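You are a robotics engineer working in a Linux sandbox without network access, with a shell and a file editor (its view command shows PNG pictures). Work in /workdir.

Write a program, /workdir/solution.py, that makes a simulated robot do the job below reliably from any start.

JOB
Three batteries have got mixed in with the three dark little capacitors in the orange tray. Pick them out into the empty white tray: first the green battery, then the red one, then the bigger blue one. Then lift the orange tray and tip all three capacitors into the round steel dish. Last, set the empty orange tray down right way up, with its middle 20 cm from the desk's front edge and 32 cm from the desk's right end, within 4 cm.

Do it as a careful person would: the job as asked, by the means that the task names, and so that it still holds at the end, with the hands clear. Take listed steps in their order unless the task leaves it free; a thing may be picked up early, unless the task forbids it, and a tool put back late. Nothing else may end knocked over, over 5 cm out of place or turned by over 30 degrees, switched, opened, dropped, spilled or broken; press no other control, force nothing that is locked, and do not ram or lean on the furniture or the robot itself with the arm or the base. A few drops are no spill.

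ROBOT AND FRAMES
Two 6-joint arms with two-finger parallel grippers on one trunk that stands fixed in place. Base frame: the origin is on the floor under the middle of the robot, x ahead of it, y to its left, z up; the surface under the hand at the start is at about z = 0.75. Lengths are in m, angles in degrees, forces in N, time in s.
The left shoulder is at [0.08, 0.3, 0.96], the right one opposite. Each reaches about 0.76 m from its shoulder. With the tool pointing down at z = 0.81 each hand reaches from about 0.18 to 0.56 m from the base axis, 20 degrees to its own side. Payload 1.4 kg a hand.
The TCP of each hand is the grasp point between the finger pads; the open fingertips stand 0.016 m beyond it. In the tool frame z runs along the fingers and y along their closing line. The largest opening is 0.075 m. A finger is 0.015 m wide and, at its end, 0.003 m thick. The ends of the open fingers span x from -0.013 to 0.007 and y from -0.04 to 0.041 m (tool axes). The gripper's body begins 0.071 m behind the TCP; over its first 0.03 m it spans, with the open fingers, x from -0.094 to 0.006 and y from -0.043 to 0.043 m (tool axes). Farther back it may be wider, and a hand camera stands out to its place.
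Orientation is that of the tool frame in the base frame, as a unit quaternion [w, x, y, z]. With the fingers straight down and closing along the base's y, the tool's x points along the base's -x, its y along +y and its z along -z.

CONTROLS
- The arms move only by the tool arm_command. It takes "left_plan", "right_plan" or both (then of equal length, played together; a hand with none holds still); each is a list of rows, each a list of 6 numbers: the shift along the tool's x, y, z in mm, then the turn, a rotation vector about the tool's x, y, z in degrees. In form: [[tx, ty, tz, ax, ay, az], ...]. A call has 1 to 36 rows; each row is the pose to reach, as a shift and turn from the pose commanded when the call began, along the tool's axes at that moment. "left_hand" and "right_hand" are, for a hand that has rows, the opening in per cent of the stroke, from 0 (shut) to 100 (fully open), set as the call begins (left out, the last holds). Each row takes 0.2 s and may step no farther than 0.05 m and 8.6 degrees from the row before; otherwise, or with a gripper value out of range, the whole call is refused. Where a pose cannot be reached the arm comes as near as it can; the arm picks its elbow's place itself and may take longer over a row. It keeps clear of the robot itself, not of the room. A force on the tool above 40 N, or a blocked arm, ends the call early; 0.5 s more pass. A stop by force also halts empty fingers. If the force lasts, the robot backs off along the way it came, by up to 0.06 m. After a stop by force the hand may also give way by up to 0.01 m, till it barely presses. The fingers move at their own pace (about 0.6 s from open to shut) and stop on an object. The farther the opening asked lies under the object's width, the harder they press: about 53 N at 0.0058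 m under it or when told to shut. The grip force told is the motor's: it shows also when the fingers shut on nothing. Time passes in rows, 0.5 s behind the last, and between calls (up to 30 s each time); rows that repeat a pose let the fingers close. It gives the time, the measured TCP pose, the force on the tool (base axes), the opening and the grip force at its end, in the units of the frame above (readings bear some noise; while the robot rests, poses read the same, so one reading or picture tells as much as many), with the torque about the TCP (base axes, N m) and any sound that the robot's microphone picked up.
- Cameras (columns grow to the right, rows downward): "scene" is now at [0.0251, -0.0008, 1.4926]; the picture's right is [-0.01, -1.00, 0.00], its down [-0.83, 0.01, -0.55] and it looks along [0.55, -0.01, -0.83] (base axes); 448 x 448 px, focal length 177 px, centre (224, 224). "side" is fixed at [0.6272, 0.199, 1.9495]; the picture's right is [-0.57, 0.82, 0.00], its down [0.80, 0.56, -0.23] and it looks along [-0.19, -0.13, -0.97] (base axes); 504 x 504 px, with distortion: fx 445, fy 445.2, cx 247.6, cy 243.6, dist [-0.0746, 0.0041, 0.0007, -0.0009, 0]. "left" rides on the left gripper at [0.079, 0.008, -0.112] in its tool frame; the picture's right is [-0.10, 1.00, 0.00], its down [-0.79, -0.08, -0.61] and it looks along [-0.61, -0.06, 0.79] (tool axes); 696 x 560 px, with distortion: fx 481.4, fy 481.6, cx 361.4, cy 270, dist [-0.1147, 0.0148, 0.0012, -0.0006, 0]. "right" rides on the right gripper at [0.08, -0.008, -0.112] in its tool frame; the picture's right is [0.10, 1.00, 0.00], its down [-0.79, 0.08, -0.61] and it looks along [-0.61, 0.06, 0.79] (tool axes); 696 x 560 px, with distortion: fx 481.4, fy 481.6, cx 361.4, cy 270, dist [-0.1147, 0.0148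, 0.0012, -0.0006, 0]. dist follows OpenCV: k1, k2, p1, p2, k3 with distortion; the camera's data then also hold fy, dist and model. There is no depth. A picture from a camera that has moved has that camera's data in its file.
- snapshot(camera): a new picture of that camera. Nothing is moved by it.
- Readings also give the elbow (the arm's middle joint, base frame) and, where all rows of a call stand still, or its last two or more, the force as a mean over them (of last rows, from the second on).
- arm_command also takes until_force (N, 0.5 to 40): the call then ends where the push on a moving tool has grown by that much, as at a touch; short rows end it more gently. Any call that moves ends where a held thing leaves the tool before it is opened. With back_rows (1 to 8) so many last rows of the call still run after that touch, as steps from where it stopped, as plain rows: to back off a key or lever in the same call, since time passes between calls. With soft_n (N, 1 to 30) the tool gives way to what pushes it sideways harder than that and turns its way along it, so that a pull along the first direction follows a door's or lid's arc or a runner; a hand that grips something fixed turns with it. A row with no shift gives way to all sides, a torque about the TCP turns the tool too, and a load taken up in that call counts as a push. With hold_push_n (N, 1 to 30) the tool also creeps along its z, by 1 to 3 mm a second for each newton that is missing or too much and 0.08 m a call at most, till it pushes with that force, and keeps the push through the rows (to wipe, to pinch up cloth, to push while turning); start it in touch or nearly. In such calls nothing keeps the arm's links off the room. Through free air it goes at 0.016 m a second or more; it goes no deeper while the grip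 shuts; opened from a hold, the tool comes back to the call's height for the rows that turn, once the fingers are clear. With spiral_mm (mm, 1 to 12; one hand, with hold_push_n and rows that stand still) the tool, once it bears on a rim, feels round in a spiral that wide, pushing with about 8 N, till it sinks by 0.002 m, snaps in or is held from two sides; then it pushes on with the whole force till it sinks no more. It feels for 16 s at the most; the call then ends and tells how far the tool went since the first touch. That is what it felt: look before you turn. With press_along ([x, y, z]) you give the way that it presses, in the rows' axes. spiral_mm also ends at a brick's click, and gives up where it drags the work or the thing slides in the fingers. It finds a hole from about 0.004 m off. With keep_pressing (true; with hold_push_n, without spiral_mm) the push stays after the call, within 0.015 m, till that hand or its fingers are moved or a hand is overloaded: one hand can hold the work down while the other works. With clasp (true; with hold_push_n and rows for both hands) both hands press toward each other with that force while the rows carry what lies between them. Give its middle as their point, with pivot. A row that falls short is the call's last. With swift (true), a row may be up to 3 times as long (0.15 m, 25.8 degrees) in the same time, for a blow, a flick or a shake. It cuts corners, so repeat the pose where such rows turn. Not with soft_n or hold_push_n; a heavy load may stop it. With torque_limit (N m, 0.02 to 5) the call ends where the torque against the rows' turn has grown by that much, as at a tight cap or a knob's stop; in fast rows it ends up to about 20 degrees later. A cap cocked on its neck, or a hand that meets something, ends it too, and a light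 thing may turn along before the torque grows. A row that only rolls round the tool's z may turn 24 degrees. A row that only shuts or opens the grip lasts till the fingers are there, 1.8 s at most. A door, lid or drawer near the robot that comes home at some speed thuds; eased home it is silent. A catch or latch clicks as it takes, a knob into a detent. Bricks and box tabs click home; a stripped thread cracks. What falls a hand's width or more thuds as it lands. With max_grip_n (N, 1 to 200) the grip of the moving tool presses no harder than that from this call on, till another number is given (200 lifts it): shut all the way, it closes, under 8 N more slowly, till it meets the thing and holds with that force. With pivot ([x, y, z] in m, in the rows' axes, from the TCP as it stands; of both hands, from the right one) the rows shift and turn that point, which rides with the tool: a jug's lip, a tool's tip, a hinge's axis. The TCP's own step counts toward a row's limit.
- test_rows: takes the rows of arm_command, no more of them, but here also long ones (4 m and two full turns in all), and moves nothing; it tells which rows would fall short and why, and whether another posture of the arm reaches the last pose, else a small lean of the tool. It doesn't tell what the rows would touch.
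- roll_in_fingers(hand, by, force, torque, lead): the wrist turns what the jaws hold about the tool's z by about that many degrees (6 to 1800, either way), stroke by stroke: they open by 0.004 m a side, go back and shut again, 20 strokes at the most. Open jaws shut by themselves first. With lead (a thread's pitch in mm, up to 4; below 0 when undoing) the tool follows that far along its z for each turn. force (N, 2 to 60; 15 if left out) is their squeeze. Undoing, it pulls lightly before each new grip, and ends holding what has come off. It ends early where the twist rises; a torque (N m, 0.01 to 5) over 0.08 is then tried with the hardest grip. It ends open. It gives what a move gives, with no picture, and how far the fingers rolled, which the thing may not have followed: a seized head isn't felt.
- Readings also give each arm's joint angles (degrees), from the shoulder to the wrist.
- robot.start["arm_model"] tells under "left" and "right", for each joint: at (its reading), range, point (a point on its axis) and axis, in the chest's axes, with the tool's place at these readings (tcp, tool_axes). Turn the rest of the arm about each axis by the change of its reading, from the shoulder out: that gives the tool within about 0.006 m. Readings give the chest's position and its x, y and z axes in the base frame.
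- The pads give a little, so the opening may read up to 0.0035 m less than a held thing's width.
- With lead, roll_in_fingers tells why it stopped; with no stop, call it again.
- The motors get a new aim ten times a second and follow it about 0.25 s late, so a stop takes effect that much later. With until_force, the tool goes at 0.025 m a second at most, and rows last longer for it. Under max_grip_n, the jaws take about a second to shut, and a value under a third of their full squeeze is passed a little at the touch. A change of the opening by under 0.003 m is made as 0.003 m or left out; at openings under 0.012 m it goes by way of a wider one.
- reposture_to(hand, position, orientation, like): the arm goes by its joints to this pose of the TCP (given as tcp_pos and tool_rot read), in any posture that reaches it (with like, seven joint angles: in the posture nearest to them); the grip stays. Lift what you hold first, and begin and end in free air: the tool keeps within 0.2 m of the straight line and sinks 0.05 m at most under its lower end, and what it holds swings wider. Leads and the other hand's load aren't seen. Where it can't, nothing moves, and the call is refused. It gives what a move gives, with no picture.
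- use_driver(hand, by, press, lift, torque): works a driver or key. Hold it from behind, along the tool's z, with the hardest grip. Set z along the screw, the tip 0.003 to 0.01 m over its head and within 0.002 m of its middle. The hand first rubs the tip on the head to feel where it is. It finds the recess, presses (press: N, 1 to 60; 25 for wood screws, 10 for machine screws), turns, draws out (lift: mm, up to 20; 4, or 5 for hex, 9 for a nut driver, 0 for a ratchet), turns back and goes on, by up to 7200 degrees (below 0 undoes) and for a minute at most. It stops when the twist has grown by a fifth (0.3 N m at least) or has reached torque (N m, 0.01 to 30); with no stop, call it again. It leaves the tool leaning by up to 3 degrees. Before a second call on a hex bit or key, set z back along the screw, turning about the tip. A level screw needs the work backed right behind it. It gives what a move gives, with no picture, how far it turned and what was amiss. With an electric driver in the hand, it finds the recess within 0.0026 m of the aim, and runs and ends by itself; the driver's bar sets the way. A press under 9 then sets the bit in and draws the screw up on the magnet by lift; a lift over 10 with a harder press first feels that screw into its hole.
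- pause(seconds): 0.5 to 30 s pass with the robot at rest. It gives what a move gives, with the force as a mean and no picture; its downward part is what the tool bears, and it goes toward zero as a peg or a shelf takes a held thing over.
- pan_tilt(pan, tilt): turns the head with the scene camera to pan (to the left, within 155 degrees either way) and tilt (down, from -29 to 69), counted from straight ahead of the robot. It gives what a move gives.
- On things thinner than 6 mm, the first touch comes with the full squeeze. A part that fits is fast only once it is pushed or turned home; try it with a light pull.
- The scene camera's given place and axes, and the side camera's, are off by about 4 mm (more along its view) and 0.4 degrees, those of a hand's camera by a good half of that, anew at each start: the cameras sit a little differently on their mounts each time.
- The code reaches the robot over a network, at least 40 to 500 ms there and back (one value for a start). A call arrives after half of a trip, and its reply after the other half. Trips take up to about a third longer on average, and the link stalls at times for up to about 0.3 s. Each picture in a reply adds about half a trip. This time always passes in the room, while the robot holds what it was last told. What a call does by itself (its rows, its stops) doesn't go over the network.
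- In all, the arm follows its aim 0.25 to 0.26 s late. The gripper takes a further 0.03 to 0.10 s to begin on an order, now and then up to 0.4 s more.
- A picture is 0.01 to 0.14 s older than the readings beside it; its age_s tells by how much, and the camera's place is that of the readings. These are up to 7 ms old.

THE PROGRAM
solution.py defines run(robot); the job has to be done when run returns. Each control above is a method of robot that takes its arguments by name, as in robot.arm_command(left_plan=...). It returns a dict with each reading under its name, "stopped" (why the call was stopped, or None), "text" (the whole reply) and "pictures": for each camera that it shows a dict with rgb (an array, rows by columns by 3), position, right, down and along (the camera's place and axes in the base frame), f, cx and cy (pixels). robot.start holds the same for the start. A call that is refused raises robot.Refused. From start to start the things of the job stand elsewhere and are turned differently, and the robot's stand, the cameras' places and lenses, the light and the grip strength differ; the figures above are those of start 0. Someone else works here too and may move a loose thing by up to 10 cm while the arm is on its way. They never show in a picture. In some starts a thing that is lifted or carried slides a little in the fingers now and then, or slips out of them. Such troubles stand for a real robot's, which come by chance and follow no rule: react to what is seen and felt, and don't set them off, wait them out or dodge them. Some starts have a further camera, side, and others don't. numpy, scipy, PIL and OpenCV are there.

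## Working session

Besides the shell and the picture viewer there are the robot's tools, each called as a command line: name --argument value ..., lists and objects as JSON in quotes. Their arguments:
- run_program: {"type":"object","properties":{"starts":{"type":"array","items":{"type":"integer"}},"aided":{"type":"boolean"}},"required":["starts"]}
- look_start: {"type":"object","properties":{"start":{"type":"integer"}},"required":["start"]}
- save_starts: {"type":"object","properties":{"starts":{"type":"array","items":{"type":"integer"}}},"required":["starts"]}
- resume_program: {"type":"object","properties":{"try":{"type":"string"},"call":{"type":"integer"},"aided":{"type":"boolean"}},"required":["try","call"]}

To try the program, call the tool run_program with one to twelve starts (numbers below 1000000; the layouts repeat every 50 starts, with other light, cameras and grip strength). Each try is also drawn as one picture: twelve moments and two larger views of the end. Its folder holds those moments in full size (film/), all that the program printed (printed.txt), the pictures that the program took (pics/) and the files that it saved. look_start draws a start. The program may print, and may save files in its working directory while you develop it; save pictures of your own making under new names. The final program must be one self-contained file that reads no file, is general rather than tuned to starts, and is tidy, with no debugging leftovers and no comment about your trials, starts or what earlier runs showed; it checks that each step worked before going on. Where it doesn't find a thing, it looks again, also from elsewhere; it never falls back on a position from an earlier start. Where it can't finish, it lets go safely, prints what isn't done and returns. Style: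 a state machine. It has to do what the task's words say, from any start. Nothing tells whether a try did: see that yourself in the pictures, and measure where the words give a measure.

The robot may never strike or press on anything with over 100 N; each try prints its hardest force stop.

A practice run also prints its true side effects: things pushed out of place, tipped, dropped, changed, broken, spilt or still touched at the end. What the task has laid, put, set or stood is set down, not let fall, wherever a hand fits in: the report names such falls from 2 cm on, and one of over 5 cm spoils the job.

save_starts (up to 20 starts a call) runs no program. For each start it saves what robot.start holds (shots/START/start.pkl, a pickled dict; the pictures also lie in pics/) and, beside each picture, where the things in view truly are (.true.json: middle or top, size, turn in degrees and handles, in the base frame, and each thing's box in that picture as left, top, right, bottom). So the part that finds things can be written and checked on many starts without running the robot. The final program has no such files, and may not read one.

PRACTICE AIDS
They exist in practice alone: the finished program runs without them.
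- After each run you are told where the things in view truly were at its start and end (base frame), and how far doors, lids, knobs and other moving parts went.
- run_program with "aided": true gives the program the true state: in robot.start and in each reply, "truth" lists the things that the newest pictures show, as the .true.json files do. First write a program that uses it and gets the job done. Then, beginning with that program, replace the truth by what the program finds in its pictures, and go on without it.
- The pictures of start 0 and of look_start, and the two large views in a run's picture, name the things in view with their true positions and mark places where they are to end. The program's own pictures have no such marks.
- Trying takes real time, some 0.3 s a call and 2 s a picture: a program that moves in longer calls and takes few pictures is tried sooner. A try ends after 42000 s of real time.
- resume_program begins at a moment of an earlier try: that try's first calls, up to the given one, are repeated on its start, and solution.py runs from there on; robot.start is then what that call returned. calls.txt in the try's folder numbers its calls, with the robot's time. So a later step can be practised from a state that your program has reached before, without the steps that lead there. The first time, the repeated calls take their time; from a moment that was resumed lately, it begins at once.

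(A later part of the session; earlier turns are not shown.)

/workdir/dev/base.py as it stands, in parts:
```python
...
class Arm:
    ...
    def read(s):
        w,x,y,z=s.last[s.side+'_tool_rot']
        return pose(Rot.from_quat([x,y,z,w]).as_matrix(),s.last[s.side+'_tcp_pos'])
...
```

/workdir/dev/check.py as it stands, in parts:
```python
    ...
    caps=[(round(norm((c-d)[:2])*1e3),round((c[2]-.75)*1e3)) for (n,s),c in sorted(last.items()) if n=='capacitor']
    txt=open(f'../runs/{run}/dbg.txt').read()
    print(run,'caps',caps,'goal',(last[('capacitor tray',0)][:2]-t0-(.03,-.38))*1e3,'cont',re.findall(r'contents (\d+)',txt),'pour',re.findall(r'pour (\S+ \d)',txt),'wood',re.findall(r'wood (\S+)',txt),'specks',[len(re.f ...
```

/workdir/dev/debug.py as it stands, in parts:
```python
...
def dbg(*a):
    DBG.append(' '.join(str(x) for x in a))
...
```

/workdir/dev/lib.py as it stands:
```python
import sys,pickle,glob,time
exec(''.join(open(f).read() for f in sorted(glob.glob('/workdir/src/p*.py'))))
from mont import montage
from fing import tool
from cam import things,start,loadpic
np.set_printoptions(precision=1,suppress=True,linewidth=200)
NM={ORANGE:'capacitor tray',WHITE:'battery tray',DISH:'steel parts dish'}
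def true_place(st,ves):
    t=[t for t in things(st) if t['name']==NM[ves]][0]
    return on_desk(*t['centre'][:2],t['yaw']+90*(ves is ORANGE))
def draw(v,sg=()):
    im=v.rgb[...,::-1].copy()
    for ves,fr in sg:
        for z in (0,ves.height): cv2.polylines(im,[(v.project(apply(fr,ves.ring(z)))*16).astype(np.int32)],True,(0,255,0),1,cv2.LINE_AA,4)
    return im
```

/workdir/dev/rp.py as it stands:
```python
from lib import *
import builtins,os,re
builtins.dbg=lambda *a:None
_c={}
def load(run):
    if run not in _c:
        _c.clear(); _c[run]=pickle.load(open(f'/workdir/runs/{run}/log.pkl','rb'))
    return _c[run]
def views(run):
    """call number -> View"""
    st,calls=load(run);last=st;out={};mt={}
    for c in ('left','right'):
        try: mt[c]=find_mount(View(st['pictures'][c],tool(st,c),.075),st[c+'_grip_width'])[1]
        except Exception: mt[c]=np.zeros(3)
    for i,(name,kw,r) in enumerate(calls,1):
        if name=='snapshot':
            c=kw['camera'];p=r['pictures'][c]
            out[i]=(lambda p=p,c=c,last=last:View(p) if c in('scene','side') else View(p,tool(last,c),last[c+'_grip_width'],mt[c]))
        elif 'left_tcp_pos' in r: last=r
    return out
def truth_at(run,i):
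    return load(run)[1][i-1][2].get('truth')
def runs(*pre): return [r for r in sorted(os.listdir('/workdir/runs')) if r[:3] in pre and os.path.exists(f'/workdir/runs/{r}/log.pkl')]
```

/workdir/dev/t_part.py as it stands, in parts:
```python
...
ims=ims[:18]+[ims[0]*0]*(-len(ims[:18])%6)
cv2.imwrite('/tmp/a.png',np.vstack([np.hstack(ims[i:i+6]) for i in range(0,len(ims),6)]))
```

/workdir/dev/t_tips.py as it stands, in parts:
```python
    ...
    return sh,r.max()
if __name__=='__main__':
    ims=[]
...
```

run_program --starts '[33,34,35,36,37,38,39,40,41,42,43,44]' --aided true

```text
start 33: the program ran to its end; ended at 409 s after 235 calls; force stops 0; side effects: none; picture: runs/016_start33/film.png
truly, at the start (base frame, m): small battery middle [0.505, 0.24, 0.759], turned 0.0 degrees; battery tray middle [0.508, 0.39, 0.758], turned 177.0 degrees; small battery middle [0.505, 0.2, 0.759], turned 0.0 degrees; aa battery middle [0.505, 0.16, 0.761], turned 0.0 degrees; capacitor tray middle [0.52, 0.2, 0.76], turned -90.0 degrees; steel parts dish middle [0.481, 0.013, 0.771], turned -18.0 degrees; capacitor middle [0.555, 0.249, 0.759], turned -90.0 degrees; capacitor middle [0.558, 0.209, 0.758], turned -90.0 degrees; capacitor middle [0.555, 0.164, 0.76], turned -90.0 degrees; bare desk strip top [0.48, 0.07, 0.75], turned -90.0 degrees; power resistor middle [0.686, -0.308, 0.758], turned -84.0 degrees; glass fuse middle [0.692, -0.202, 0.757], turned -98.0 degrees; precision screwdriver middle [0.723, -0.421, 0.756], turned -6.0 degrees; power resistor middle [0.73, -0.31, 0.758], turned -89.0 degrees; parts tray middle [0.735, -0.27, 0.758], turned -92.0 degrees; blown fuse middle [0.732, -0.204, 0.757], turned -88.0 degrees
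truly, at the end (base frame, m): small battery middle [0.502, 0.425, 0.759], turned 2.0 degrees; battery tray middle [0.508, 0.39, 0.758], turned 177.0 degrees; small battery middle [0.503, 0.39, 0.759], turned 3.0 degrees; aa battery middle [0.497, 0.355, 0.761], turned 2.0 degrees; capacitor tray middle [0.447, 0.198, 0.76], turned -88.0 degrees; steel parts dish middle [0.481, 0.011, 0.771], turned -18.0 degrees; capacitor middle [0.512, 0.033, 0.769], turned 99.0 degrees; capacitor middle [0.478, 0.056, 0.768], turned 160.0 degrees; capacitor middle [0.47, -0.002, 0.77], turned -25.0 degrees; bare desk strip top [0.48, 0.07, 0.75], turned -90.0 degrees
Trouble: the spilt capacitor is no longer there
Trouble: the spilt capacitor is no longer there
Trouble: the left arm cannot get there
Trouble: the spilt capacitor is no longer there
Trouble: the spilt capacitor is no longer there
Trouble: the spilt capacitor is no longer there
Trouble: the left arm cannot get there
Trouble: the spilt capacitor is no longer there
Trouble: the spilt capacitor is no longer there
Trouble: the left arm cannot get there
Trouble: the spilt capacitor is no longer there
Trouble: the spilt capacitor is no longer there
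Not done: putting the spilt capacitor in the orange tray; setting the orange tray down at its place

start 34: the program ran to its end; ended at 216 s after 129 calls; force stops 0; side effects: none; picture: runs/016_start34/film.png
truly, at the start (base frame, m): small battery middle [0.505, 0.14, 0.759], turned 0.0 degrees; battery tray middle [0.523, 0.386, 0.758], turned -81.0 degrees; small battery middle [0.505, 0.1, 0.759], turned 0.0 degrees; aa battery middle [0.505, 0.06, 0.761], turned 0.0 degrees; capacitor tray middle [0.52, 0.1, 0.76], turned -90.0 degrees; steel parts dish middle [0.522, -0.098, 0.771], turned 90.0 degrees; capacitor middle [0.555, 0.149, 0.759], turned -90.0 degrees; capacitor middle [0.558, 0.109, 0.758], turned -90.0 degrees; capacitor middle [0.555, 0.064, 0.76], turned -90.0 degrees; bare desk strip top [0.48, -0.03, 0.75], turned -90.0 degrees; glass fuse middle [0.692, -0.302, 0.757], turned -98.0 degrees; power resistor middle [0.686, -0.408, 0.758], turned -84.0 degrees; blown fuse middle [0.732, -0.304, 0.757], turned -88.0 degrees; parts tray middle [0.735, -0.37, 0.758], turned -92.0 degrees; power resistor middle [0.73, -0.41, 0.758], turned -89.0 degrees; precision screwdriver middle [0.723, -0.521, 0.756], turned -6.0 degrees
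truly, at the end (base frame, m): small battery middle [0.518, 0.424, 0.759], turned 3.0 degrees; battery tray middle [0.522, 0.386, 0.758], turned -81.0 degrees; small battery middle [0.518, 0.389, 0.759], turned -1.0 degrees; aa battery middle [0.511, 0.349, 0.761], turned -1.0 degrees; capacitor tray middle [0.571, -0.282, 0.76], turned -89.0 degrees; steel parts dish middle [0.522, -0.098, 0.771], turned 90.0 degrees; capacitor middle [0.487, -0.089, 0.769], turned 58.0 degrees; capacitor middle [0.512, -0.112, 0.768], turned 132.0 degrees; capacitor middle [0.537, -0.048, 0.77], turned -28.0 degrees; bare desk strip top [0.48, -0.03, 0.75], turned -90.0 degrees; plastic jug middle [0.584, 0.637, 0.818], turned -10.0 degrees
truly, parts that move: computer power button slides from 0 (shut) to 2 (open) mm: -0 at the start, -0 to -0 on the way, -0 at the end
off goal [19.6  3.3]
The job is done.

start 35: the program ran to its end; ended at 330 s after 197 calls; force stops 0; side effects: none; picture: runs/016_start35/film.png
truly, at the start (base frame, m): small battery middle [0.555, 0.14, 0.759], turned 0.0 degrees; battery tray middle [0.552, 0.339, 0.758], turned -133.0 degrees; small battery middle [0.555, 0.1, 0.759], turned 0.0 degrees; aa battery middle [0.555, 0.06, 0.761], turned 0.0 degrees; capacitor tray middle [0.57, 0.1, 0.76], turned -90.0 degrees; steel parts dish middle [0.548, -0.081, 0.771], turned 7.0 degrees; capacitor middle [0.605, 0.149, 0.759], turned -90.0 degrees; capacitor middle [0.605, 0.064, 0.76], turned -90.0 degrees; bare desk strip top [0.53, -0.03, 0.75], turned -90.0 degrees; glass fuse middle [0.742, -0.302, 0.757], turned -98.0 degrees; power resistor middle [0.736, -0.408, 0.758], turned -84.0 degrees; blown fuse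 middle [0.782, -0.304, 0.757], turned -88.0 degrees; parts tray middle [0.785, -0.37, 0.758], turned -92.0 degrees; power resistor middle [0.78, -0.41, 0.758], turned -89.0 degrees; plastic jug middle [0.634, 0.637, 0.818], turned -10.0 degrees; computer power button middle [0.705, 0.497, 1.121], slid to -0.0 (shut 0.0, open 0.002)
truly, at the end (base frame, m): small battery middle [0.547, 0.372, 0.759], turned -2.0 degrees; battery tray middle [0.552, 0.339, 0.758], turned -133.0 degrees; small battery middle [0.541, 0.339, 0.759], turned -2.0 degrees; aa battery middle [0.549, 0.3, 0.761], turned 178.0 degrees; capacitor tray middle [0.604, -0.297, 0.76], turned -91.0 degrees; steel parts dish middle [0.548, -0.081, 0.771], turned 6.0 degrees; capacitor middle [0.539, -0.064, 0.769], turned 174.0 degrees; capacitor middle [0.523, -0.117, 0.768], turned 72.0 degrees; capacitor middle [0.653, 0.006, 0.756], turned 176.0 degrees; bare desk strip top [0.53, -0.03, 0.75], turned -90.0 degrees
truly, parts that move: computer power button slides from 0 (shut) to 2 (open) mm: -0 at the start, -0 to -0 on the way, -0 at the end
Trouble: the left arm was stopped: stopped in row 9 (left hand): the held thing left the tool; the commanded pose is now the measured one
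Trouble: the right arm cannot get there
Trouble: the right arm cannot get there
Trouble: the right arm cannot get there
Trouble: the left arm cannot get there
Trouble: the right arm cannot get there
off goal [  2.1 -10.7]
The job is done.

start 36: the program ran to its end; ended at 929 s after 409 calls; force stops 0; side effects: cap tray was dropped, not set down; picture: runs/016_start36/film.png
truly, at the start (base frame, m): small battery middle [0.505, 0.14, 0.759], turned 0.0 degrees; battery tray middle [0.507, 0.327, 0.758], turned 50.0 degrees; small battery middle [0.505, 0.1, 0.759], turned 0.0 degrees; aa battery middle [0.505, 0.06, 0.761], turned 0.0 degrees; capacitor tray middle [0.52, 0.1, 0.76], turned -90.0 degrees; steel parts dish middle [0.472, -0.097, 0.771], turned -15.0 degrees; capacitor middle [0.555, 0.149, 0.759], turned -90.0 degrees; capacitor middle [0.555, 0.064, 0.76], turned -90.0 degrees; bare desk strip top [0.48, -0.03, 0.75], turned -90.0 degrees; glass fuse middle [0.692, -0.302, 0.757], turned -98.0 degrees; power resistor middle [0.686, -0.408, 0.758], turned -84.0 degrees; blown fuse middle [0.732, -0.304, 0.757], turned -88.0 degrees; parts tray middle [0.735, -0.37, 0.758], turned -92.0 degrees; power resistor middle [0.73, -0.41, 0.758], turned -89.0 degrees; precision screwdriver middle [0.723, -0.521, 0.756], turned -6.0 degrees; plastic jug middle [0.584, 0.637, 0.818], turned -10.0 degrees
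truly, at the end (base frame, m): small battery middle [0.498, 0.359, 0.759], turned 0.0 degrees; battery tray middle [0.507, 0.327, 0.758], turned 50.0 degrees; small battery middle [0.5, 0.332, 0.759], turned 0.0 degrees; aa battery middle [0.51, 0.3, 0.761], turned 0.0 degrees; capacitor tray middle [0.588, -0.222, 0.781], turned 175.0 degrees; steel parts dish middle [0.442, -0.15, 0.771], turned -15.0 degrees; capacitor middle [0.656, -0.265, 0.766], turned 91.0 degrees; capacitor middle [0.661, -0.235, 0.77], turned 175.0 degrees; capacitor middle [0.637, -0.272, 0.766], turned -5.0 degrees; bare desk strip top [0.48, -0.03, 0.75], turned -90.0 degrees; plastic jug middle [0.584, 0.637, 0.818], turned -10.0 degrees
truly, parts that move: computer power button slides from 0 (shut) to 2 (open) mm: -0 at the start, -0 to -0 on the way, -0 at the end
Trouble: the left arm was stopped: stopped in row 15 (left hand): the held thing left the tool; the commanded pose is now the measured one
Trouble: the orange tray has been moved
Trouble: the orange tray has been moved
Trouble: the orange tray has been moved
Trouble: the orange tray has been moved
Trouble: the orange tray has been moved
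Trouble: the orange tray has been moved
Trouble: the orange tray has been moved
Trouble: the orange tray has been moved
Trouble: the orange tray has been moved
Trouble: the orange tray has been moved
Trouble: the orange tray is not found
Not done: tipping the capacitors into the dish; setting the orange tray down at its place

start 37: the program ran to its end; ended at 223 s after 135 calls; force stops 0; side effects: none; picture: runs/016_start37/film.png
truly, at the start (base frame, m): small battery middle [0.505, 0.19, 0.759], turned 0.0 degrees; battery tray middle [0.515, 0.399, 0.758], turned -118.0 degrees; small battery middle [0.505, 0.15, 0.759], turned 0.0 degrees; aa battery middle [0.505, 0.11, 0.761], turned 0.0 degrees; capacitor tray middle [0.52, 0.15, 0.76], turned -90.0 degrees; steel parts dish middle [0.48, -0.04, 0.771], turned -18.0 degrees; capacitor middle [0.555, 0.199, 0.759], turned -90.0 degrees; capacitor middle [0.555, 0.114, 0.76], turned -90.0 degrees; bare desk strip top [0.48, 0.02, 0.75], turned -90.0 degrees; power resistor middle [0.686, -0.358, 0.758], turned -84.0 degrees; glass fuse middle [0.692, -0.252, 0.757], turned -98.0 degrees; power resistor middle [0.73, -0.36, 0.758], turned -89.0 degrees; blown fuse middle [0.732, -0.254, 0.757], turned -88.0 degrees; parts tray middle [0.735, -0.32, 0.758], turned -92.0 degrees; precision screwdriver middle [0.723, -0.471, 0.756], turned -6.0 degrees; precision screwdriver middle [0.733, -0.504, 0.756], turned 3.0 degrees
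truly, at the end (base frame, m): small battery middle [0.51, 0.426, 0.759], turned 5.0 degrees; battery tray middle [0.515, 0.399, 0.758], turned -118.0 degrees; small battery middle [0.511, 0.392, 0.759], turned 6.0 degrees; aa battery middle [0.529, 0.355, 0.761], turned -9.0 degrees; capacitor tray middle [0.559, -0.241, 0.76], turned -93.0 degrees; steel parts dish middle [0.48, -0.04, 0.771], turned -18.0 degrees; capacitor middle [0.477, -0.016, 0.769], turned -46.0 degrees; capacitor middle [0.494, -0.001, 0.768], turned 165.0 degrees; capacitor middle [0.463, -0.041, 0.77], turned -28.0 degrees; bare desk strip top [0.48, 0.02, 0.75], turned -90.0 degrees
off goal [ 7.5 -5. ]
The job is done.

start 38: the program ran to its end; ended at 604 s after 309 calls; force stops 0; side effects: none; picture: runs/016_start38/film.png
truly, at the start (base frame, m): small battery middle [0.555, 0.24, 0.759], turned 0.0 degrees; battery tray middle [0.585, 0.408, 0.758], turned 6.0 degrees; small battery middle [0.555, 0.2, 0.759], turned 0.0 degrees; aa battery middle [0.555, 0.16, 0.761], turned 0.0 degrees; capacitor tray middle [0.57, 0.2, 0.76], turned -90.0 degrees; steel parts dish middle [0.484, 0.011, 0.771], turned -85.0 degrees; capacitor middle [0.605, 0.249, 0.759], turned -90.0 degrees; capacitor middle [0.608, 0.209, 0.758], turned -90.0 degrees; capacitor middle [0.605, 0.164, 0.76], turned -90.0 degrees; bare desk strip top [0.53, 0.07, 0.75], turned -90.0 degrees; power resistor middle [0.736, -0.308, 0.758], turned -84.0 degrees; glass fuse middle [0.742, -0.202, 0.757], turned -98.0 degrees; precision screwdriver middle [0.773, -0.421, 0.756], turned -6.0 degrees; case screw middle [0.752, 0.158, 0.756], turned 50.0 degrees; power resistor middle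 [0.78, -0.31, 0.758], turned -89.0 degrees; parts tray middle [0.785, -0.27, 0.758], turned -92.0 degrees
truly, at the end (base frame, m): small battery middle [0.574, 0.445, 0.759], turned 2.0 degrees; battery tray middle [0.585, 0.408, 0.758], turned 6.0 degrees; small battery middle [0.578, 0.41, 0.759], turned 2.0 degrees; aa battery middle [0.575, 0.375, 0.761], turned 2.0 degrees; capacitor tray middle [0.496, 0.213, 0.76], turned -87.0 degrees; steel parts dish middle [0.484, 0.011, 0.771], turned -85.0 degrees; capacitor middle [0.498, 0.015, 0.769], turned -100.0 degrees; capacitor middle [0.453, 0.018, 0.768], turned 23.0 degrees; capacitor middle [0.481, 0.04, 0.77], turned -105.0 degrees; bare desk strip top [0.53, 0.07, 0.75], turned -90.0 degrees
Trouble: the spilt capacitor is no longer there
Trouble: the spilt capacitor is no longer there
Trouble: the left arm cannot get there
Trouble: the left arm cannot get there
Trouble: the left arm cannot get there
Trouble: the left arm cannot get there
Trouble: the left arm cannot get there
Trouble: the left arm cannot get there
Trouble: the left arm cannot get there
Trouble: the left arm cannot get there
Trouble: the left arm cannot get there
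Trouble: the left arm cannot get there
Not done: putting the spilt capacitor in the orange tray; setting the orange tray down at its place

start 39: the program ran to its end; ended at 213 s after 141 calls; force stops 0; side effects: none; picture: runs/016_start39/film.png
truly, at the start (base frame, m): small battery middle [0.555, 0.19, 0.759], turned 0.0 degrees; battery tray middle [0.567, 0.365, 0.758], turned -172.0 degrees; small battery middle [0.555, 0.15, 0.759], turned 0.0 degrees; aa battery middle [0.555, 0.11, 0.761], turned 0.0 degrees; capacitor tray middle [0.57, 0.15, 0.76], turned -90.0 degrees; steel parts dish middle [0.531, -0.039, 0.771], turned 110.0 degrees; capacitor middle [0.605, 0.199, 0.759], turned -90.0 degrees; capacitor middle [0.605, 0.114, 0.76], turned -90.0 degrees; bare desk strip top [0.53, 0.02, 0.75], turned -90.0 degrees; power resistor middle [0.736, -0.358, 0.758], turned -84.0 degrees; glass fuse middle [0.742, -0.252, 0.757], turned -98.0 degrees; power resistor middle [0.78, -0.36, 0.758], turned -89.0 degrees; parts tray middle [0.785, -0.32, 0.758], turned -92.0 degrees; precision screwdriver middle [0.773, -0.471, 0.756], turned -6.0 degrees; precision screwdriver middle [0.783, -0.504, 0.756], turned 3.0 degrees; case screw middle [0.766, 0.097, 0.756], turned -50.0 degrees
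truly, at the end (base frame, m): small battery middle [0.562, 0.403, 0.759], turned 1.0 degrees; battery tray middle [0.567, 0.365, 0.758], turned -172.0 degrees; small battery middle [0.561, 0.366, 0.759], turned 1.0 degrees; aa battery middle [0.563, 0.336, 0.761], turned 1.0 degrees; capacitor tray middle [0.616, -0.242, 0.76], turned -94.0 degrees; steel parts dish middle [0.531, -0.039, 0.771], turned 110.0 degrees; capacitor middle [0.563, -0.051, 0.769], turned 141.0 degrees; capacitor middle [0.499, -0.049, 0.768], turned -127.0 degrees; capacitor middle [0.525, -0.039, 0.77], turned -83.0 degrees; bare desk strip top [0.53, 0.02, 0.75], turned -90.0 degrees
off goal [16.5 -4.5]
The job is done.

start 40: the program ran to its end; ended at 209 s after 134 calls; force stops 0; side effects: none; picture: runs/016_start40/film.png
truly, at the start (base frame, m): small battery middle [0.555, 0.24, 0.759], turned 0.0 degrees; battery tray middle [0.578, 0.4, 0.758], turned -171.0 degrees; small battery middle [0.555, 0.2, 0.759], turned 0.0 degrees; aa battery middle [0.555, 0.16, 0.761], turned 0.0 degrees; capacitor tray middle [0.57, 0.2, 0.76], turned -90.0 degrees; steel parts dish middle [0.557, 0.018, 0.771], turned 0.0 degrees; capacitor middle [0.605, 0.249, 0.759], turned -90.0 degrees; capacitor middle [0.608, 0.209, 0.758], turned -90.0 degrees; capacitor middle [0.605, 0.164, 0.76], turned -90.0 degrees; bare desk strip top [0.53, 0.07, 0.75], turned -90.0 degrees; power resistor middle [0.736, -0.308, 0.758], turned -84.0 degrees; precision screwdriver middle [0.773, -0.421, 0.756], turned -6.0 degrees; power resistor middle [0.78, -0.31, 0.758], turned -89.0 degrees; case screw middle [0.752, 0.158, 0.756], turned 50.0 degrees; parts tray middle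 [0.785, -0.27, 0.758], turned -92.0 degrees; precision screwdriver middle [0.783, -0.454, 0.756], turned 3.0 degrees
truly, at the end (base frame, m): small battery middle [0.574, 0.435, 0.759], turned -3.0 degrees; battery tray middle [0.578, 0.4, 0.758], turned -171.0 degrees; small battery middle [0.574, 0.401, 0.759], turned -3.0 degrees; aa battery middle [0.566, 0.366, 0.761], turned -3.0 degrees; capacitor tray middle [0.606, -0.18, 0.76], turned -88.0 degrees; steel parts dish middle [0.557, 0.018, 0.771], turned 0.0 degrees; capacitor middle [0.593, 0.059, 0.778], turned -103.0 degrees; capacitor middle [0.549, 0.05, 0.768], turned 144.0 degrees; capacitor middle [0.583, 0.037, 0.77], turned -157.0 degrees; bare desk strip top [0.53, 0.07, 0.75], turned -90.0 degrees
off goal [6.2 5.2]
The job is done.

start 41: the program ran to its end; ended at 239 s after 127 calls; force stops 0; side effects: computer is still touched; picture: runs/016_start41/film.png
truly, at the start (base frame, m): small battery middle [0.455, 0.24, 0.759], turned 0.0 degrees; battery tray middle [0.473, 0.463, 0.758], turned -80.0 degrees; small battery middle [0.455, 0.2, 0.759], turned 0.0 degrees; aa battery middle [0.455, 0.16, 0.761], turned 0.0 degrees; capacitor tray middle [0.47, 0.2, 0.76], turned -90.0 degrees; steel parts dish middle [0.472, 0.003, 0.771], turned 10.0 degrees; capacitor middle [0.505, 0.249, 0.759], turned -90.0 degrees; capacitor middle [0.505, 0.164, 0.76], turned -90.0 degrees; bare desk strip top [0.43, 0.07, 0.75], turned -90.0 degrees; power resistor middle [0.636, -0.308, 0.758], turned -84.0 degrees; glass fuse middle [0.642, -0.202, 0.757], turned -98.0 degrees; precision screwdriver middle [0.673, -0.421, 0.756], turned -6.0 degrees; power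 resistor middle [0.68, -0.31, 0.758], turned -89.0 degrees; parts tray middle [0.685, -0.27, 0.758], turned -92.0 degrees; blown fuse middle [0.682, -0.204, 0.757], turned -88.0 degrees; precision screwdriver middle [0.683, -0.454, 0.756], turned 3.0 degrees
truly, at the end (base frame, m): small battery middle [0.468, 0.495, 0.759], turned 0.0 degrees; battery tray middle [0.473, 0.463, 0.758], turned -80.0 degrees; small battery middle [0.47, 0.463, 0.759], turned 0.0 degrees; aa battery middle [0.464, 0.429, 0.761], turned 0.0 degrees; capacitor tray middle [0.495, 0.196, 0.76], turned -90.0 degrees; steel parts dish middle [0.472, 0.003, 0.771], turned 10.0 degrees; capacitor middle [0.527, -0.005, 0.769], turned 80.0 degrees; capacitor middle [0.455, -0.026, 0.77], turned 55.0 degrees; bare desk strip top [0.43, 0.07, 0.75], turned -90.0 degrees; computer tower middle [0.751, 0.517, 0.935], turned -90.0 degrees; computer power button middle [0.605, 0.597, 1.121], slid to -0.0 (shut 0.0, open 0.002); case screw middle [0.652, 0.158, 0.756], turned 50.0 degrees; plastic jug middle [0.534, 0.737, 0.818], turned -10.0 degrees; case screw middle [0.679, 0.156, 0.756], turned 5.0 degrees; case screw middle [0.666, 0.147, 0.756], turned -50.0 degrees; screw tray middle [0.675, 0.15, 0.756], turned -94.0 degrees
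truly, parts that move: computer power button slides from 0 (shut) to 2 (open) mm: -0 at the start, -0 to -0 on the way, -0 at the end
Trouble: the left arm fell short
Trouble: the left arm fell short
Trouble: the left arm fell short
Trouble: the left arm fell short
Trouble: the left arm fell short
Trouble: the left arm fell short
Trouble: the left arm fell short
Trouble: the left arm fell short
Trouble: the left arm fell short
Trouble: the left arm fell short
Trouble: the left arm fell short
Trouble: the left arm fell short
Trouble while giving up: the left arm fell short
Not done: putting the spilt capacitor in the orange tray; setting the orange tray down at its place

start 42: the program ran to its end; ended at 283 s after 182 calls; force stops 0; side effects: none; picture: runs/016_start42/film.png
truly, at the start (base frame, m): small battery middle [0.505, 0.14, 0.759], turned 0.0 degrees; battery tray middle [0.517, 0.264, 0.758], turned 90.0 degrees; small battery middle [0.505, 0.1, 0.759], turned 0.0 degrees; aa battery middle [0.505, 0.06, 0.761], turned 0.0 degrees; capacitor tray middle [0.52, 0.1, 0.76], turned -90.0 degrees; steel parts dish middle [0.448, -0.093, 0.771], turned 172.0 degrees; capacitor middle [0.555, 0.149, 0.759], turned -90.0 degrees; capacitor middle [0.558, 0.109, 0.758], turned -90.0 degrees; capacitor middle [0.555, 0.064, 0.76], turned -90.0 degrees; bare desk strip top [0.48, -0.03, 0.75], turned -90.0 degrees; glass fuse middle [0.692, -0.302, 0.757], turned -98.0 degrees; power resistor middle [0.686, -0.408, 0.758], turned -84.0 degrees; blown fuse middle [0.732, -0.304, 0.757], turned -88.0 degrees; parts tray middle [0.735, -0.37, 0.758], turned -92.0 degrees; power resistor middle [0.73, -0.41, 0.758], turned -89.0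 degrees; plastic jug middle [0.584, 0.637, 0.818], turned -10.0 degrees
truly, at the end (base frame, m): small battery middle [0.514, 0.296, 0.759], turned -2.0 degrees; battery tray middle [0.517, 0.264, 0.758], turned 90.0 degrees; small battery middle [0.512, 0.262, 0.759], turned -3.0 degrees; aa battery middle [0.503, 0.229, 0.761], turned 178.0 degrees; capacitor tray middle [0.56, -0.273, 0.76], turned -90.0 degrees; steel parts dish middle [0.448, -0.093, 0.771], turned 172.0 degrees; capacitor middle [0.467, -0.084, 0.769], turned 102.0 degrees; capacitor middle [0.451, -0.125, 0.768], turned 53.0 degrees; capacitor middle [0.453, -0.076, 0.77], turned -98.0 degrees; bare desk strip top [0.48, -0.03, 0.75], turned -90.0 degrees; plastic jug middle [0.584, 0.637, 0.818], turned -10.0 degrees
Trouble: the left arm was stopped: stopped in row 4 (left hand): the held thing left the tool; the commanded pose is now the measured one
Trouble: the left arm was stopped: stopped in row 5 (left hand): the held thing left the tool; the commanded pose is now the measured one
off goal [7.4 7. ]
The job is done.

start 43: the program ran to its end; ended at 425 s after 238 calls; force stops 0; side effects: none; picture: runs/016_start43/film.png
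truly, at the start (base frame, m): small battery middle [0.455, 0.19, 0.759], turned 0.0 degrees; battery tray middle [0.463, 0.368, 0.758], turned 4.0 degrees; small battery middle [0.455, 0.15, 0.759], turned 0.0 degrees; aa battery middle [0.455, 0.11, 0.761], turned 0.0 degrees; capacitor tray middle [0.47, 0.15, 0.76], turned -90.0 degrees; steel parts dish middle [0.468, -0.052, 0.771], turned -177.0 degrees; capacitor middle [0.505, 0.199, 0.759], turned -90.0 degrees; capacitor middle [0.508, 0.159, 0.758], turned -90.0 degrees; capacitor middle [0.505, 0.114, 0.76], turned -90.0 degrees; bare desk strip top [0.43, 0.02, 0.75], turned -90.0 degrees; power resistor middle [0.636, -0.358, 0.758], turned -84.0 degrees; glass fuse middle [0.642, -0.252, 0.757], turned -98.0 degrees; power resistor middle [0.68, -0.36, 0.758], turned -89.0 degrees; blown fuse middle [0.682, -0.254, 0.757], turned -88.0 degrees; parts tray middle [0.685, -0.32, 0.758], turned -92.0 degrees; precision screwdriver middle [0.673, -0.471, 0.756], turned -6.0 degrees
truly, at the end (base frame, m): small battery middle [0.464, 0.4, 0.759], turned -4.0 degrees; battery tray middle [0.463, 0.368, 0.758], turned 4.0 degrees; small battery middle [0.458, 0.367, 0.759], turned -3.0 degrees; aa battery middle [0.453, 0.334, 0.761], turned -3.0 degrees; capacitor tray middle [0.39, 0.144, 0.76], turned -93.0 degrees; steel parts dish middle [0.467, -0.052, 0.771], turned -178.0 degrees; capacitor middle [0.468, -0.053, 0.769], turned 32.0 degrees; capacitor middle [0.462, -0.013, 0.768], turned 45.0 degrees; capacitor middle [0.453, -0.076, 0.77], turned 1.0 degrees; bare desk strip top [0.43, 0.02, 0.75], turned -90.0 degrees; plastic jug middle [0.534, 0.687, 0.818], turned -10.0 degrees
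Trouble: the spilt capacitor is no longer there
Trouble: the left arm cannot get there
Trouble: the right arm cannot get there
Trouble: the right arm cannot get there
Trouble: the left arm cannot get there
Trouble: the spilt capacitor is no longer there
Trouble: the spilt capacitor is not found
Trouble: the spilt capacitor is no longer there
Trouble: the spilt capacitor is no longer there
Trouble: the left arm cannot get there
Trouble: the left arm cannot get there
Trouble: the left arm cannot get there
Not done: putting the blue battery in the white tray; putting the spilt capacitor in the orange tray; setting the orange tray down at its place

start 44: the program ran to its end; ended at 230 s after 131 calls; force stops 0; side effects: none; picture: runs/016_start44/film.png
truly, at the start (base frame, m): small battery middle [0.505, 0.19, 0.759], turned 0.0 degrees; battery tray middle [0.505, 0.354, 0.758], turned -42.0 degrees; small battery middle [0.505, 0.15, 0.759], turned 0.0 degrees; aa battery middle [0.505, 0.11, 0.761], turned 0.0 degrees; capacitor tray middle [0.52, 0.15, 0.76], turned -90.0 degrees; steel parts dish middle [0.537, -0.026, 0.771], turned 176.0 degrees; capacitor middle [0.555, 0.199, 0.759], turned -90.0 degrees; capacitor middle [0.555, 0.114, 0.76], turned -90.0 degrees; bare desk strip top [0.48, 0.02, 0.75], turned -90.0 degrees; power resistor middle [0.686, -0.358, 0.758], turned -84.0 degrees; glass fuse middle [0.692, -0.252, 0.757], turned -98.0 degrees; power resistor middle [0.73, -0.36, 0.758], turned -89.0 degrees; blown fuse middle [0.732, -0.254, 0.757], turned -88.0 degrees; parts tray middle [0.735, -0.32, 0.758], turned -92.0 degrees; precision screwdriver middle [0.723, -0.471, 0.756], turned -6.0 degrees; case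 screw middle [0.702, 0.108, 0.756], turned 50.0 degrees
truly, at the end (base frame, m): small battery middle [0.51, 0.39, 0.759], turned 2.0 degrees; battery tray middle [0.505, 0.354, 0.758], turned -42.0 degrees; small battery middle [0.502, 0.358, 0.759], turned 1.0 degrees; aa battery middle [0.496, 0.32, 0.761], turned 2.0 degrees; capacitor tray middle [0.541, -0.225, 0.76], turned -88.0 degrees; steel parts dish middle [0.537, -0.026, 0.771], turned 176.0 degrees; capacitor middle [0.555, -0.009, 0.769], turned 83.0 degrees; capacitor middle [0.485, -0.006, 0.768], turned 64.0 degrees; capacitor middle [0.529, -0.005, 0.77], turned -127.0 degrees; bare desk strip top [0.48, 0.02, 0.75], turned -90.0 degrees
off goal [-11.1   4.6]
The job is done.
```

```bash
cd /workdir/runs && for s in 35 36 42; do echo == $s; grep -B9 -A3 -n "held thing left" 016_start$s/dbg.txt | grep -v -E "snap|RECOVER|TROUBLE" | cut -c1-175; done; grep -h -B3 -A1 "held thing left" 01[12]_start*/dbg.txt | grep -v -E "snap|RECOVER|TROUBLE" | cut -c1-175
```

```text
== 35
138-  #83 l n2 t116.3 aim[515.1 117.2 780.6] lag[-4.1 -0.6 -8.1] [-0.3  1.1 -0.2] w26.0 F[ 0.6  0.1 -1. ] m17 
139-  #84 l n2 t117.3 aim[515.1 117.2 782.6] lag[-4.9 -0.8 -9. ] [-0.3  1.3 -0.3] w26.0 F[-0.1  0.2 -2. ] m17 
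140-  #85 l n4 t118.9 aim[515.1 117.2 782.6] lag[-2.9 -0.5 -6.6] [-0.2  0.7 -0.2] w2.3 F[1.5 0.2 0.2] m17 
141-  #86 l n5 t120.5 aim[515.1 117.2 832.6] lag[ -5.9   0.1 -12. ] [ 0.2  1.9 -0.2] w2.3 F[ 1.2  0.5 -2.9] m17 
143-   held 0.98 [ 1.4 -1.1  3.1] [ 0.3 -0.3 -0.1]
144-POUR
146-   pour 0.8 7
147:  #89 l n34 t124.1 aim[589.1 -55.8 906.8] lag[-57.3 132.5 -22.8] [-23.4  64.7  64.7] w0.0 F[-0.4  0.4 -0.8] m30 stopped in row 9 (left hand): the held thing left the tool;
150-  #90 l n4 t125.5 aim[531.8  76.7 884. ] lag[0.1 0.1 0.1] [0. 0. 0.] w12.0 F[ 0.8  0.3 -0.1] m33 
151-  #91 l n5 t127.1 aim[531.8  76.7 934. ] lag[-1.8  0.8 -9.6] [ 0.3  1.  -0. ] w12.0 F[-1.3 -0.6 -2.4] m27 
== 36
347-  #224 l n36 t606.1 aim[467.1 102.2 875.4] lag[ -2.5   2.7 -10.8] [ 1.4  1.  -0.3] w1.8 F[-2.7  0.5 -1. ] m22 
348-  #225 l n3 t607.5 aim[465.8 116.7 873.7] lag[-1.4  2.5 -9.4] [ 1.3  0.5 -0.3] w1.8 F[ 6.4 -0.8 -0.3] m18 
349-POUR
351-   pour 0.8 7
352-  #227 l n36 t616.2 aim[ 490.4 -151.   936.4] lag[-0.7  5.  -3.7] [0.9 0.3 0.7] w1.8 F[-4.5  4.2 -2. ] m21 
353-  #228 l n3 t617.6 aim[ 490.4 -151.   906.4] lag[-0.1  4.7  0.8] [0.9 0.2 0.7] w1.8 F[ 1.1 -0.4  0.8] m27 
355-   dish wood 0.424
356:  #230 l n36 t622.4 aim[467.1 102.2 875.4] lag[  13.4 -161.2   39.3] [  5.2 -57.3 -63.1] w0.0 F[0.7 0.  0.3] m22 stopped in row 15 (left hand): the held thing left the too
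359-  #231 l n4 t624.2 aim[480.5 -59.  914.7] lag[-0.2  0.3 -0.1] [0.1 0.  0. ] w12.0 F[-1.2  1.1 -1.1] m44 
360-  #232 l n5 t626.0 aim[480.5 -59.  964.7] lag[ -0.6   1.  -10.3] [0.6 0.9 0.1] w12.0 F[-0.2 -0.2 -2.8] m35 
== 42
91-  #54 l n5 t72.8 aim[502.9  56.4 786. ] lag[2.9 0.1 8.3] [-0.4 -0.6 -0.1] w30.6 F[-0.1  0.6  1.4] m42 
92-  #55 l n6 t74.6 aim[499.9  56.3 757.7] lag[ 4.1  0.2 14.1] [-0.7 -0.8 -0.3] w30.6 F[ 1.6 -0.1  4.4] m43 
93-   miss [1.1 0.1 0.8]
94-  #56 l n2 t75.6 aim[499.9  56.3 773.8] lag[ 4.1  0.2 -0.8] [-0.7 -0.8 -0.3] w30.6 F[ 1.6 -0.3 -0.9] m42 
95-  #57 l n2 t76.6 aim[499.9  56.3 775.8] lag[ 3.9  0.5 -2.7] [-0.6 -0.6 -0.2] w30.6 F[ 1.4 -0.3 -1.2] m42 
96-  #58 l n2 t77.6 aim[499.9  56.3 777.8] lag[ 1.4  2.  -4.5] [-0.1 -0.  -0.3] w30.6 F[ 0.   0.5 -0.9] m42 
97-  #59 l n2 t78.7 aim[499.9  56.3 779.8] lag[-0.3  2.7 -6.3] [-0.   0.4 -0.2] w30.6 F[ 0.1  0.1 -1.6] m42 
98-  #60 l n2 t79.7 aim[499.9  56.3 781.8] lag[-2.   3.8 -7.8] [ 0.3  0.8 -0.3] w30.6 F[-0.8  0.4 -1.7] m42 
99-  #61 l n4 t81.3 aim[499.9  56.3 781.8] lag[-1.7  2.5 -5.5] [0.3 0.8 0. ] w12.9 F[ 3.6 -1.1 -0.2] m42 
100:  #62 l n5 t83.1 aim[499.9  56.3 829.8] lag[ -1.2   2.3 -10.9] [ 0.3  1.1 -0.1] w0.0 F[-0.5  0.5 -0.5] m37 stopped in row 4 (left hand): the held thing left the tool; the 
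103-  #63 l n4 t84.8 aim[498.7  58.6 818.9] lag[0.1 0.3 0. ] [0.1 0.  0.1] w11.9 F[-0.6 -0.3 -0.3] m37 
104-  #64 l n5 t86.3 aim[498.7  58.6 868.9] lag[ -2.3   1.1 -10. ] [ 0.5  0.8 -0. ] w11.9 F[ 0.3  1.  -2.3] m30 
--
180-  #107 l n4 t152.1 aim[465.6 118.2 789.2] lag[2.1 0.4 5.5] [ 0.4 -1.  -0.1] w26.2 F[-0.5  0.   1.2] m16 
181-  #108 l n6 t153.9 aim[463.5 117.9 763.7] lag[ 1.2 -0.5  8.2] [ 0.4 -0.8  0. ] w26.2 F[-4.7  0.9  3.3] m16 
182-  #109 l n2 t154.9 aim[463.5 117.9 758.7] lag[ 2.2 -1.6 12.8] [-0.4 -0.9 -0. ] w26.2 F[-3.9 -0.2  2.9] m16 
183-   miss [ 0.1 -1.9 -2.7]
184-  #110 l n2 t155.9 aim[463.5 117.9 773.5] lag[ 1.3 -1.5 -0.8] [-0.4 -0.6 -0.1] w26.2 F[ 0.7 -1.  -1.9] m16 
185-  #111 l n2 t157.0 aim[463.5 117.9 775.5] lag[-0.1 -1.1 -2.7] [-0.3 -0.2 -0.1] w26.2 F[-0.5 -0.2 -1.5] m16 
186-  #112 l n2 t158.0 aim[463.5 117.9 777.5] lag[-1.7 -1.1 -4.5] [-0.2  0.3 -0.1] w26.2 F[ 0.1  0.  -1.7] m16 
187-  #113 l n2 t159.0 aim[463.5 117.9 779.5] lag[-3.8 -0.9 -5.7] [-0.1  0.9 -0. ] w26.2 F[-1.1  0.4 -3. ] m16 
188-  #114 l n4 t160.6 aim[463.5 117.9 779.5] lag[-2.  -0.9 -3.6] [-0.3  0.3 -0.1] w2.4 F[ 1.3 -0.7 -1.3] m16 
189:  #115 l n5 t162.6 aim[463.5 117.9 829.5] lag[-3.  -0.6 -6.3] [-0.2  0.6 -0.1] w0.0 F[-1.4 -0.3  0.1] m16 stopped in row 5 (left hand): the held thing left the tool; the c
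192-  #116 l n4 t164.2 aim[460.5 117.3 823.2] lag[-0.1 -0.1  0.1] [ 0.  -0.  -0.1] w11.9 F[ 0.1  0.2 -0.5] m16 
193-  #117 l n5 t165.8 aim[460.5 117.3 873.2] lag[-2.8  0.9 -7.9] [0.1 0.9 0.1] w11.9 F[ 0.8 -0.3 -2.3] m16 
  #81 l n2 t119.3 aim[463.  168.8 781.8] lag[-2.3 -2.  -4.4] [-0.3  0.5 -0.3] w25.5 F[ 1.2  0.2 -2.5] m28 
  #82 l n2 t120.3 aim[463.  168.8 783.8] lag[-3.6 -1.7 -5.7] [-0.3  0.8 -0.3] w25.5 F[ 2.6 -0.3 -3. ] m28 
  #83 l n4 t122.0 aim[463.  168.8 783.8] lag[-2.9 -1.6 -4.7] [-0.1  0.4 -0.4] w2.3 F[1.2 0.9 0. ] m28 
  #84 l n5 t124.0 aim[463.  168.8 833.8] lag[-4.  -0.6 -6.7] [ 0.1  0.8 -0.3] w0.0 F[ 0.1 -0.7  0.1] m28 stopped in row 5 (left hand): the held thing left the tool; the comman
--
  #80 l n2 t127.8 aim[420.  166.8 772. ] lag[ 0.  -0.7 -3. ] [-0.8 -0.2  0.1] w26.0 F[ 0.1  0.7 -2. ] m25 
  #81 l n2 t129.0 aim[420.  166.8 774. ] lag[-1.9 -0.8 -4.4] [-0.5  0.3  0. ] w25.8 F[ 2.5  0.1 -1.5] m25 
  #82 l n4 t130.7 aim[420.  166.8 774. ] lag[-1.8 -0.9 -4.3] [-0.5  0.3  0. ] w2.5 F[0.7 0.5 0.1] m25 
  #83 l n5 t132.9 aim[420.  166.8 824. ] lag[-3.8  0.8 -7. ] [-0.   0.6  0.2] w0.0 F[-0.1  0.3  0.5] m25 stopped in row 5 (left hand): the held thing left the tool; the comman
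```

View /workdir/runs/016_start36/film.png

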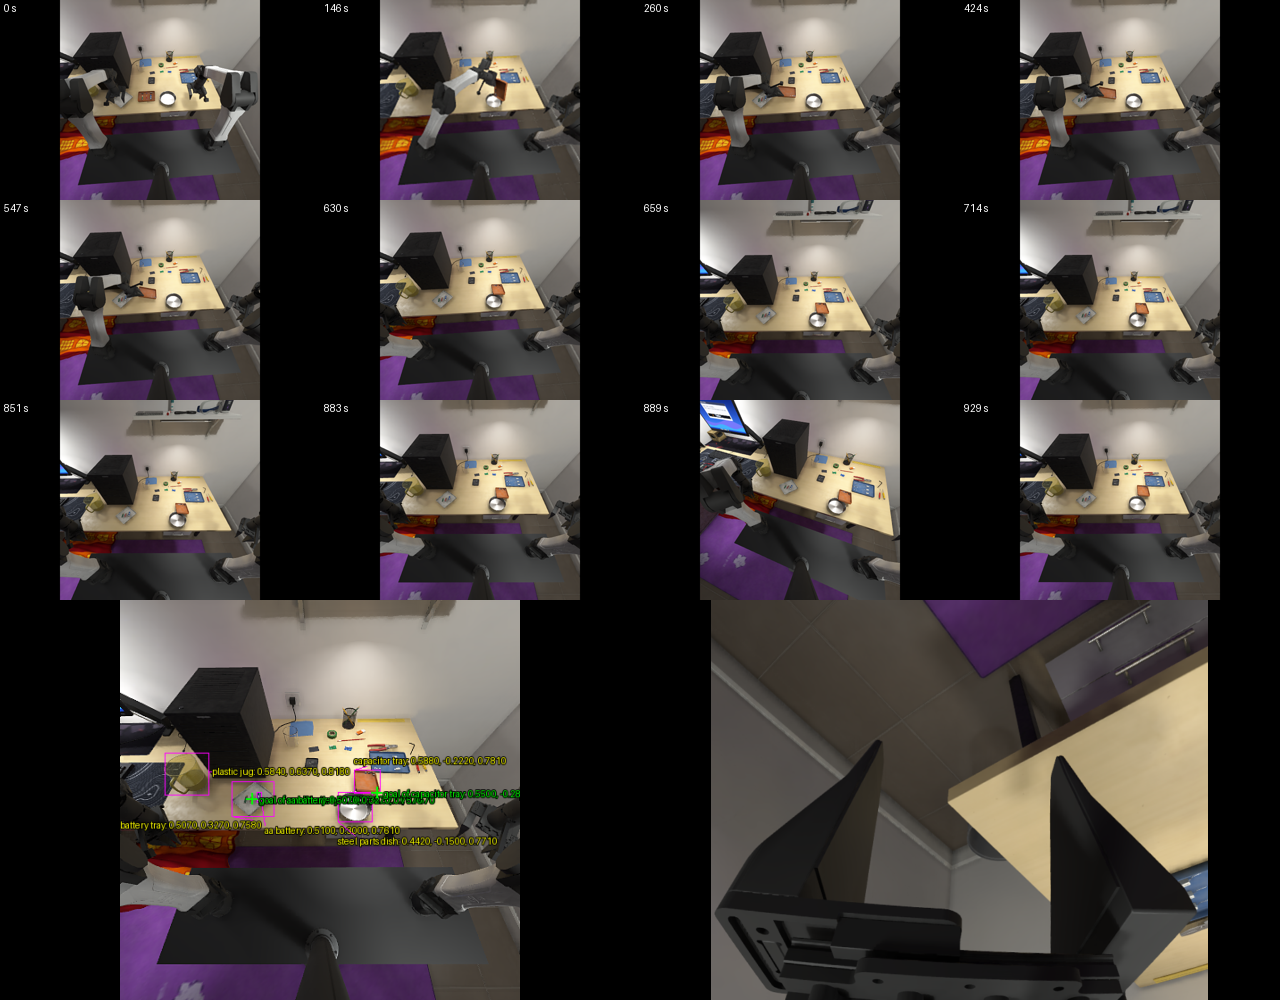

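```bash
cd /workdir/dev && awk '/TAKE TRAY/{f=1} f' ../runs/016_start36/dbg.txt | head -42 | grep -E "sight|POUR|pour|wood|held|scene" | cut -c1-170; grep -A6 SEARCH ../runs/016_start{33,38,41,43}/dbg.txt | grep -E "parts|sight" | cut -c1-150 ; cat > t_dish.py <<'EOF'
from rp import *
def dish_calls(run):
    t=open(f'../runs/{run}/dbg.txt').read()
    return [int(m) for m in re.findall(r'SEARCH\n(?:  #\d+ [lr] .*\n)+  #(\d+) snap [lr]',t)]
if __name__=='__main__':
    ims=[]
    for run in runs(*sys.argv[1:]):
        for k in dish_calls(run)[:1]:
            im=views(run)[k]().rgb[:400,:,::-1].copy(); cv2.putText(im,run[9:]+f' {k}',(5,30),0,1,(0,255,0),2); ims.append(cv2.resize(im,None,fx=.55,fy=.55,interpolation=cv2.INTER_AREA))
    ims+=[ims[0]*0]*(-len(ims)%4)
    cv2.imwrite('/tmp/a.png',np.vstack([np.hstack(ims[i:i+4]) for i in range(0,len(ims),4)]))
EOF
python3 t_dish.py 016
```

```text
   sight steel dish [ 442.8 -155.8] yaw 40.6 s0.98 d0.7 e[-1.1 -0.5  0.6] TRUE [ 442. -150.  771.] -15.0 0
   sight orange tray [524.3  97.7] yaw -0.9 s0.99 d1.3 e[-0.8  0.5  1.2] TRUE [520. 100. 760.] -90.0 0
   sight orange tray [519.2  97.3] yaw -0.2 s1.00 d1.2 e[0.  0.2 0.8] TRUE [520. 100. 760.] -90.0 0
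   held 0.99 [1.1 0.6 1.9] [-0.   0.2 -0. ]
POUR
  #88 snap scene
   pour 0.8 7
  #91 snap scene
   dish wood 0.441
POUR
  #94 snap scene
   pour 0.8 7
  #97 snap scene
   dish wood 0.445
POUR
../runs/016_start33/dbg.txt-   sight steel dish [482.4  11.4] yaw 50.0 s0.99 d1.4 e[ 1.4  0.9 -0.7] TRUE [481.  13. 771.] -18.0 0
../runs/016_start33/dbg.txt-   parts s[510.2 188.9]88 TRUE [502. 425. 759.]2 [503. 390. 759.]3 [497. 355. 761.]2
../runs/016_start38/dbg.txt-   sight steel dish [486.3   9.5] yaw 46.8 s0.99 d1.3 e[ 2.7  0.1 -2.9] TRUE [484.  11. 771.] -85.0 0
../runs/016_start38/dbg.txt-   parts s[522.8 -81.1]15 TRUE [574. 445. 759.]2 [578. 410. 759.]2 [575. 375. 761.]2
../runs/016_start41/dbg.txt-   sight steel dish [472.4   0.8] yaw 71.3 s0.99 d1.4 e[-0.9  0.4  1.2] TRUE [472.   3. 771.] 10.0 0
../runs/016_start41/dbg.txt-   parts s[531.4 -71.8]6 TRUE [468. 495. 759.]0 [470. 463. 759.]0 [464. 429. 761.]0
../runs/016_start43/dbg.txt-   sight steel dish [467.4 -54. ] yaw 52.1 s0.99 d1.4 e[-1.8  0.2  1.3] TRUE [468. -52. 771.] -177.0 0
../runs/016_start43/dbg.txt-   parts s[570.6 -49.9]90 TRUE [464. 400. 759.]-4 [458. 367. 759.]-3 [453. 334. 761.]-3
```

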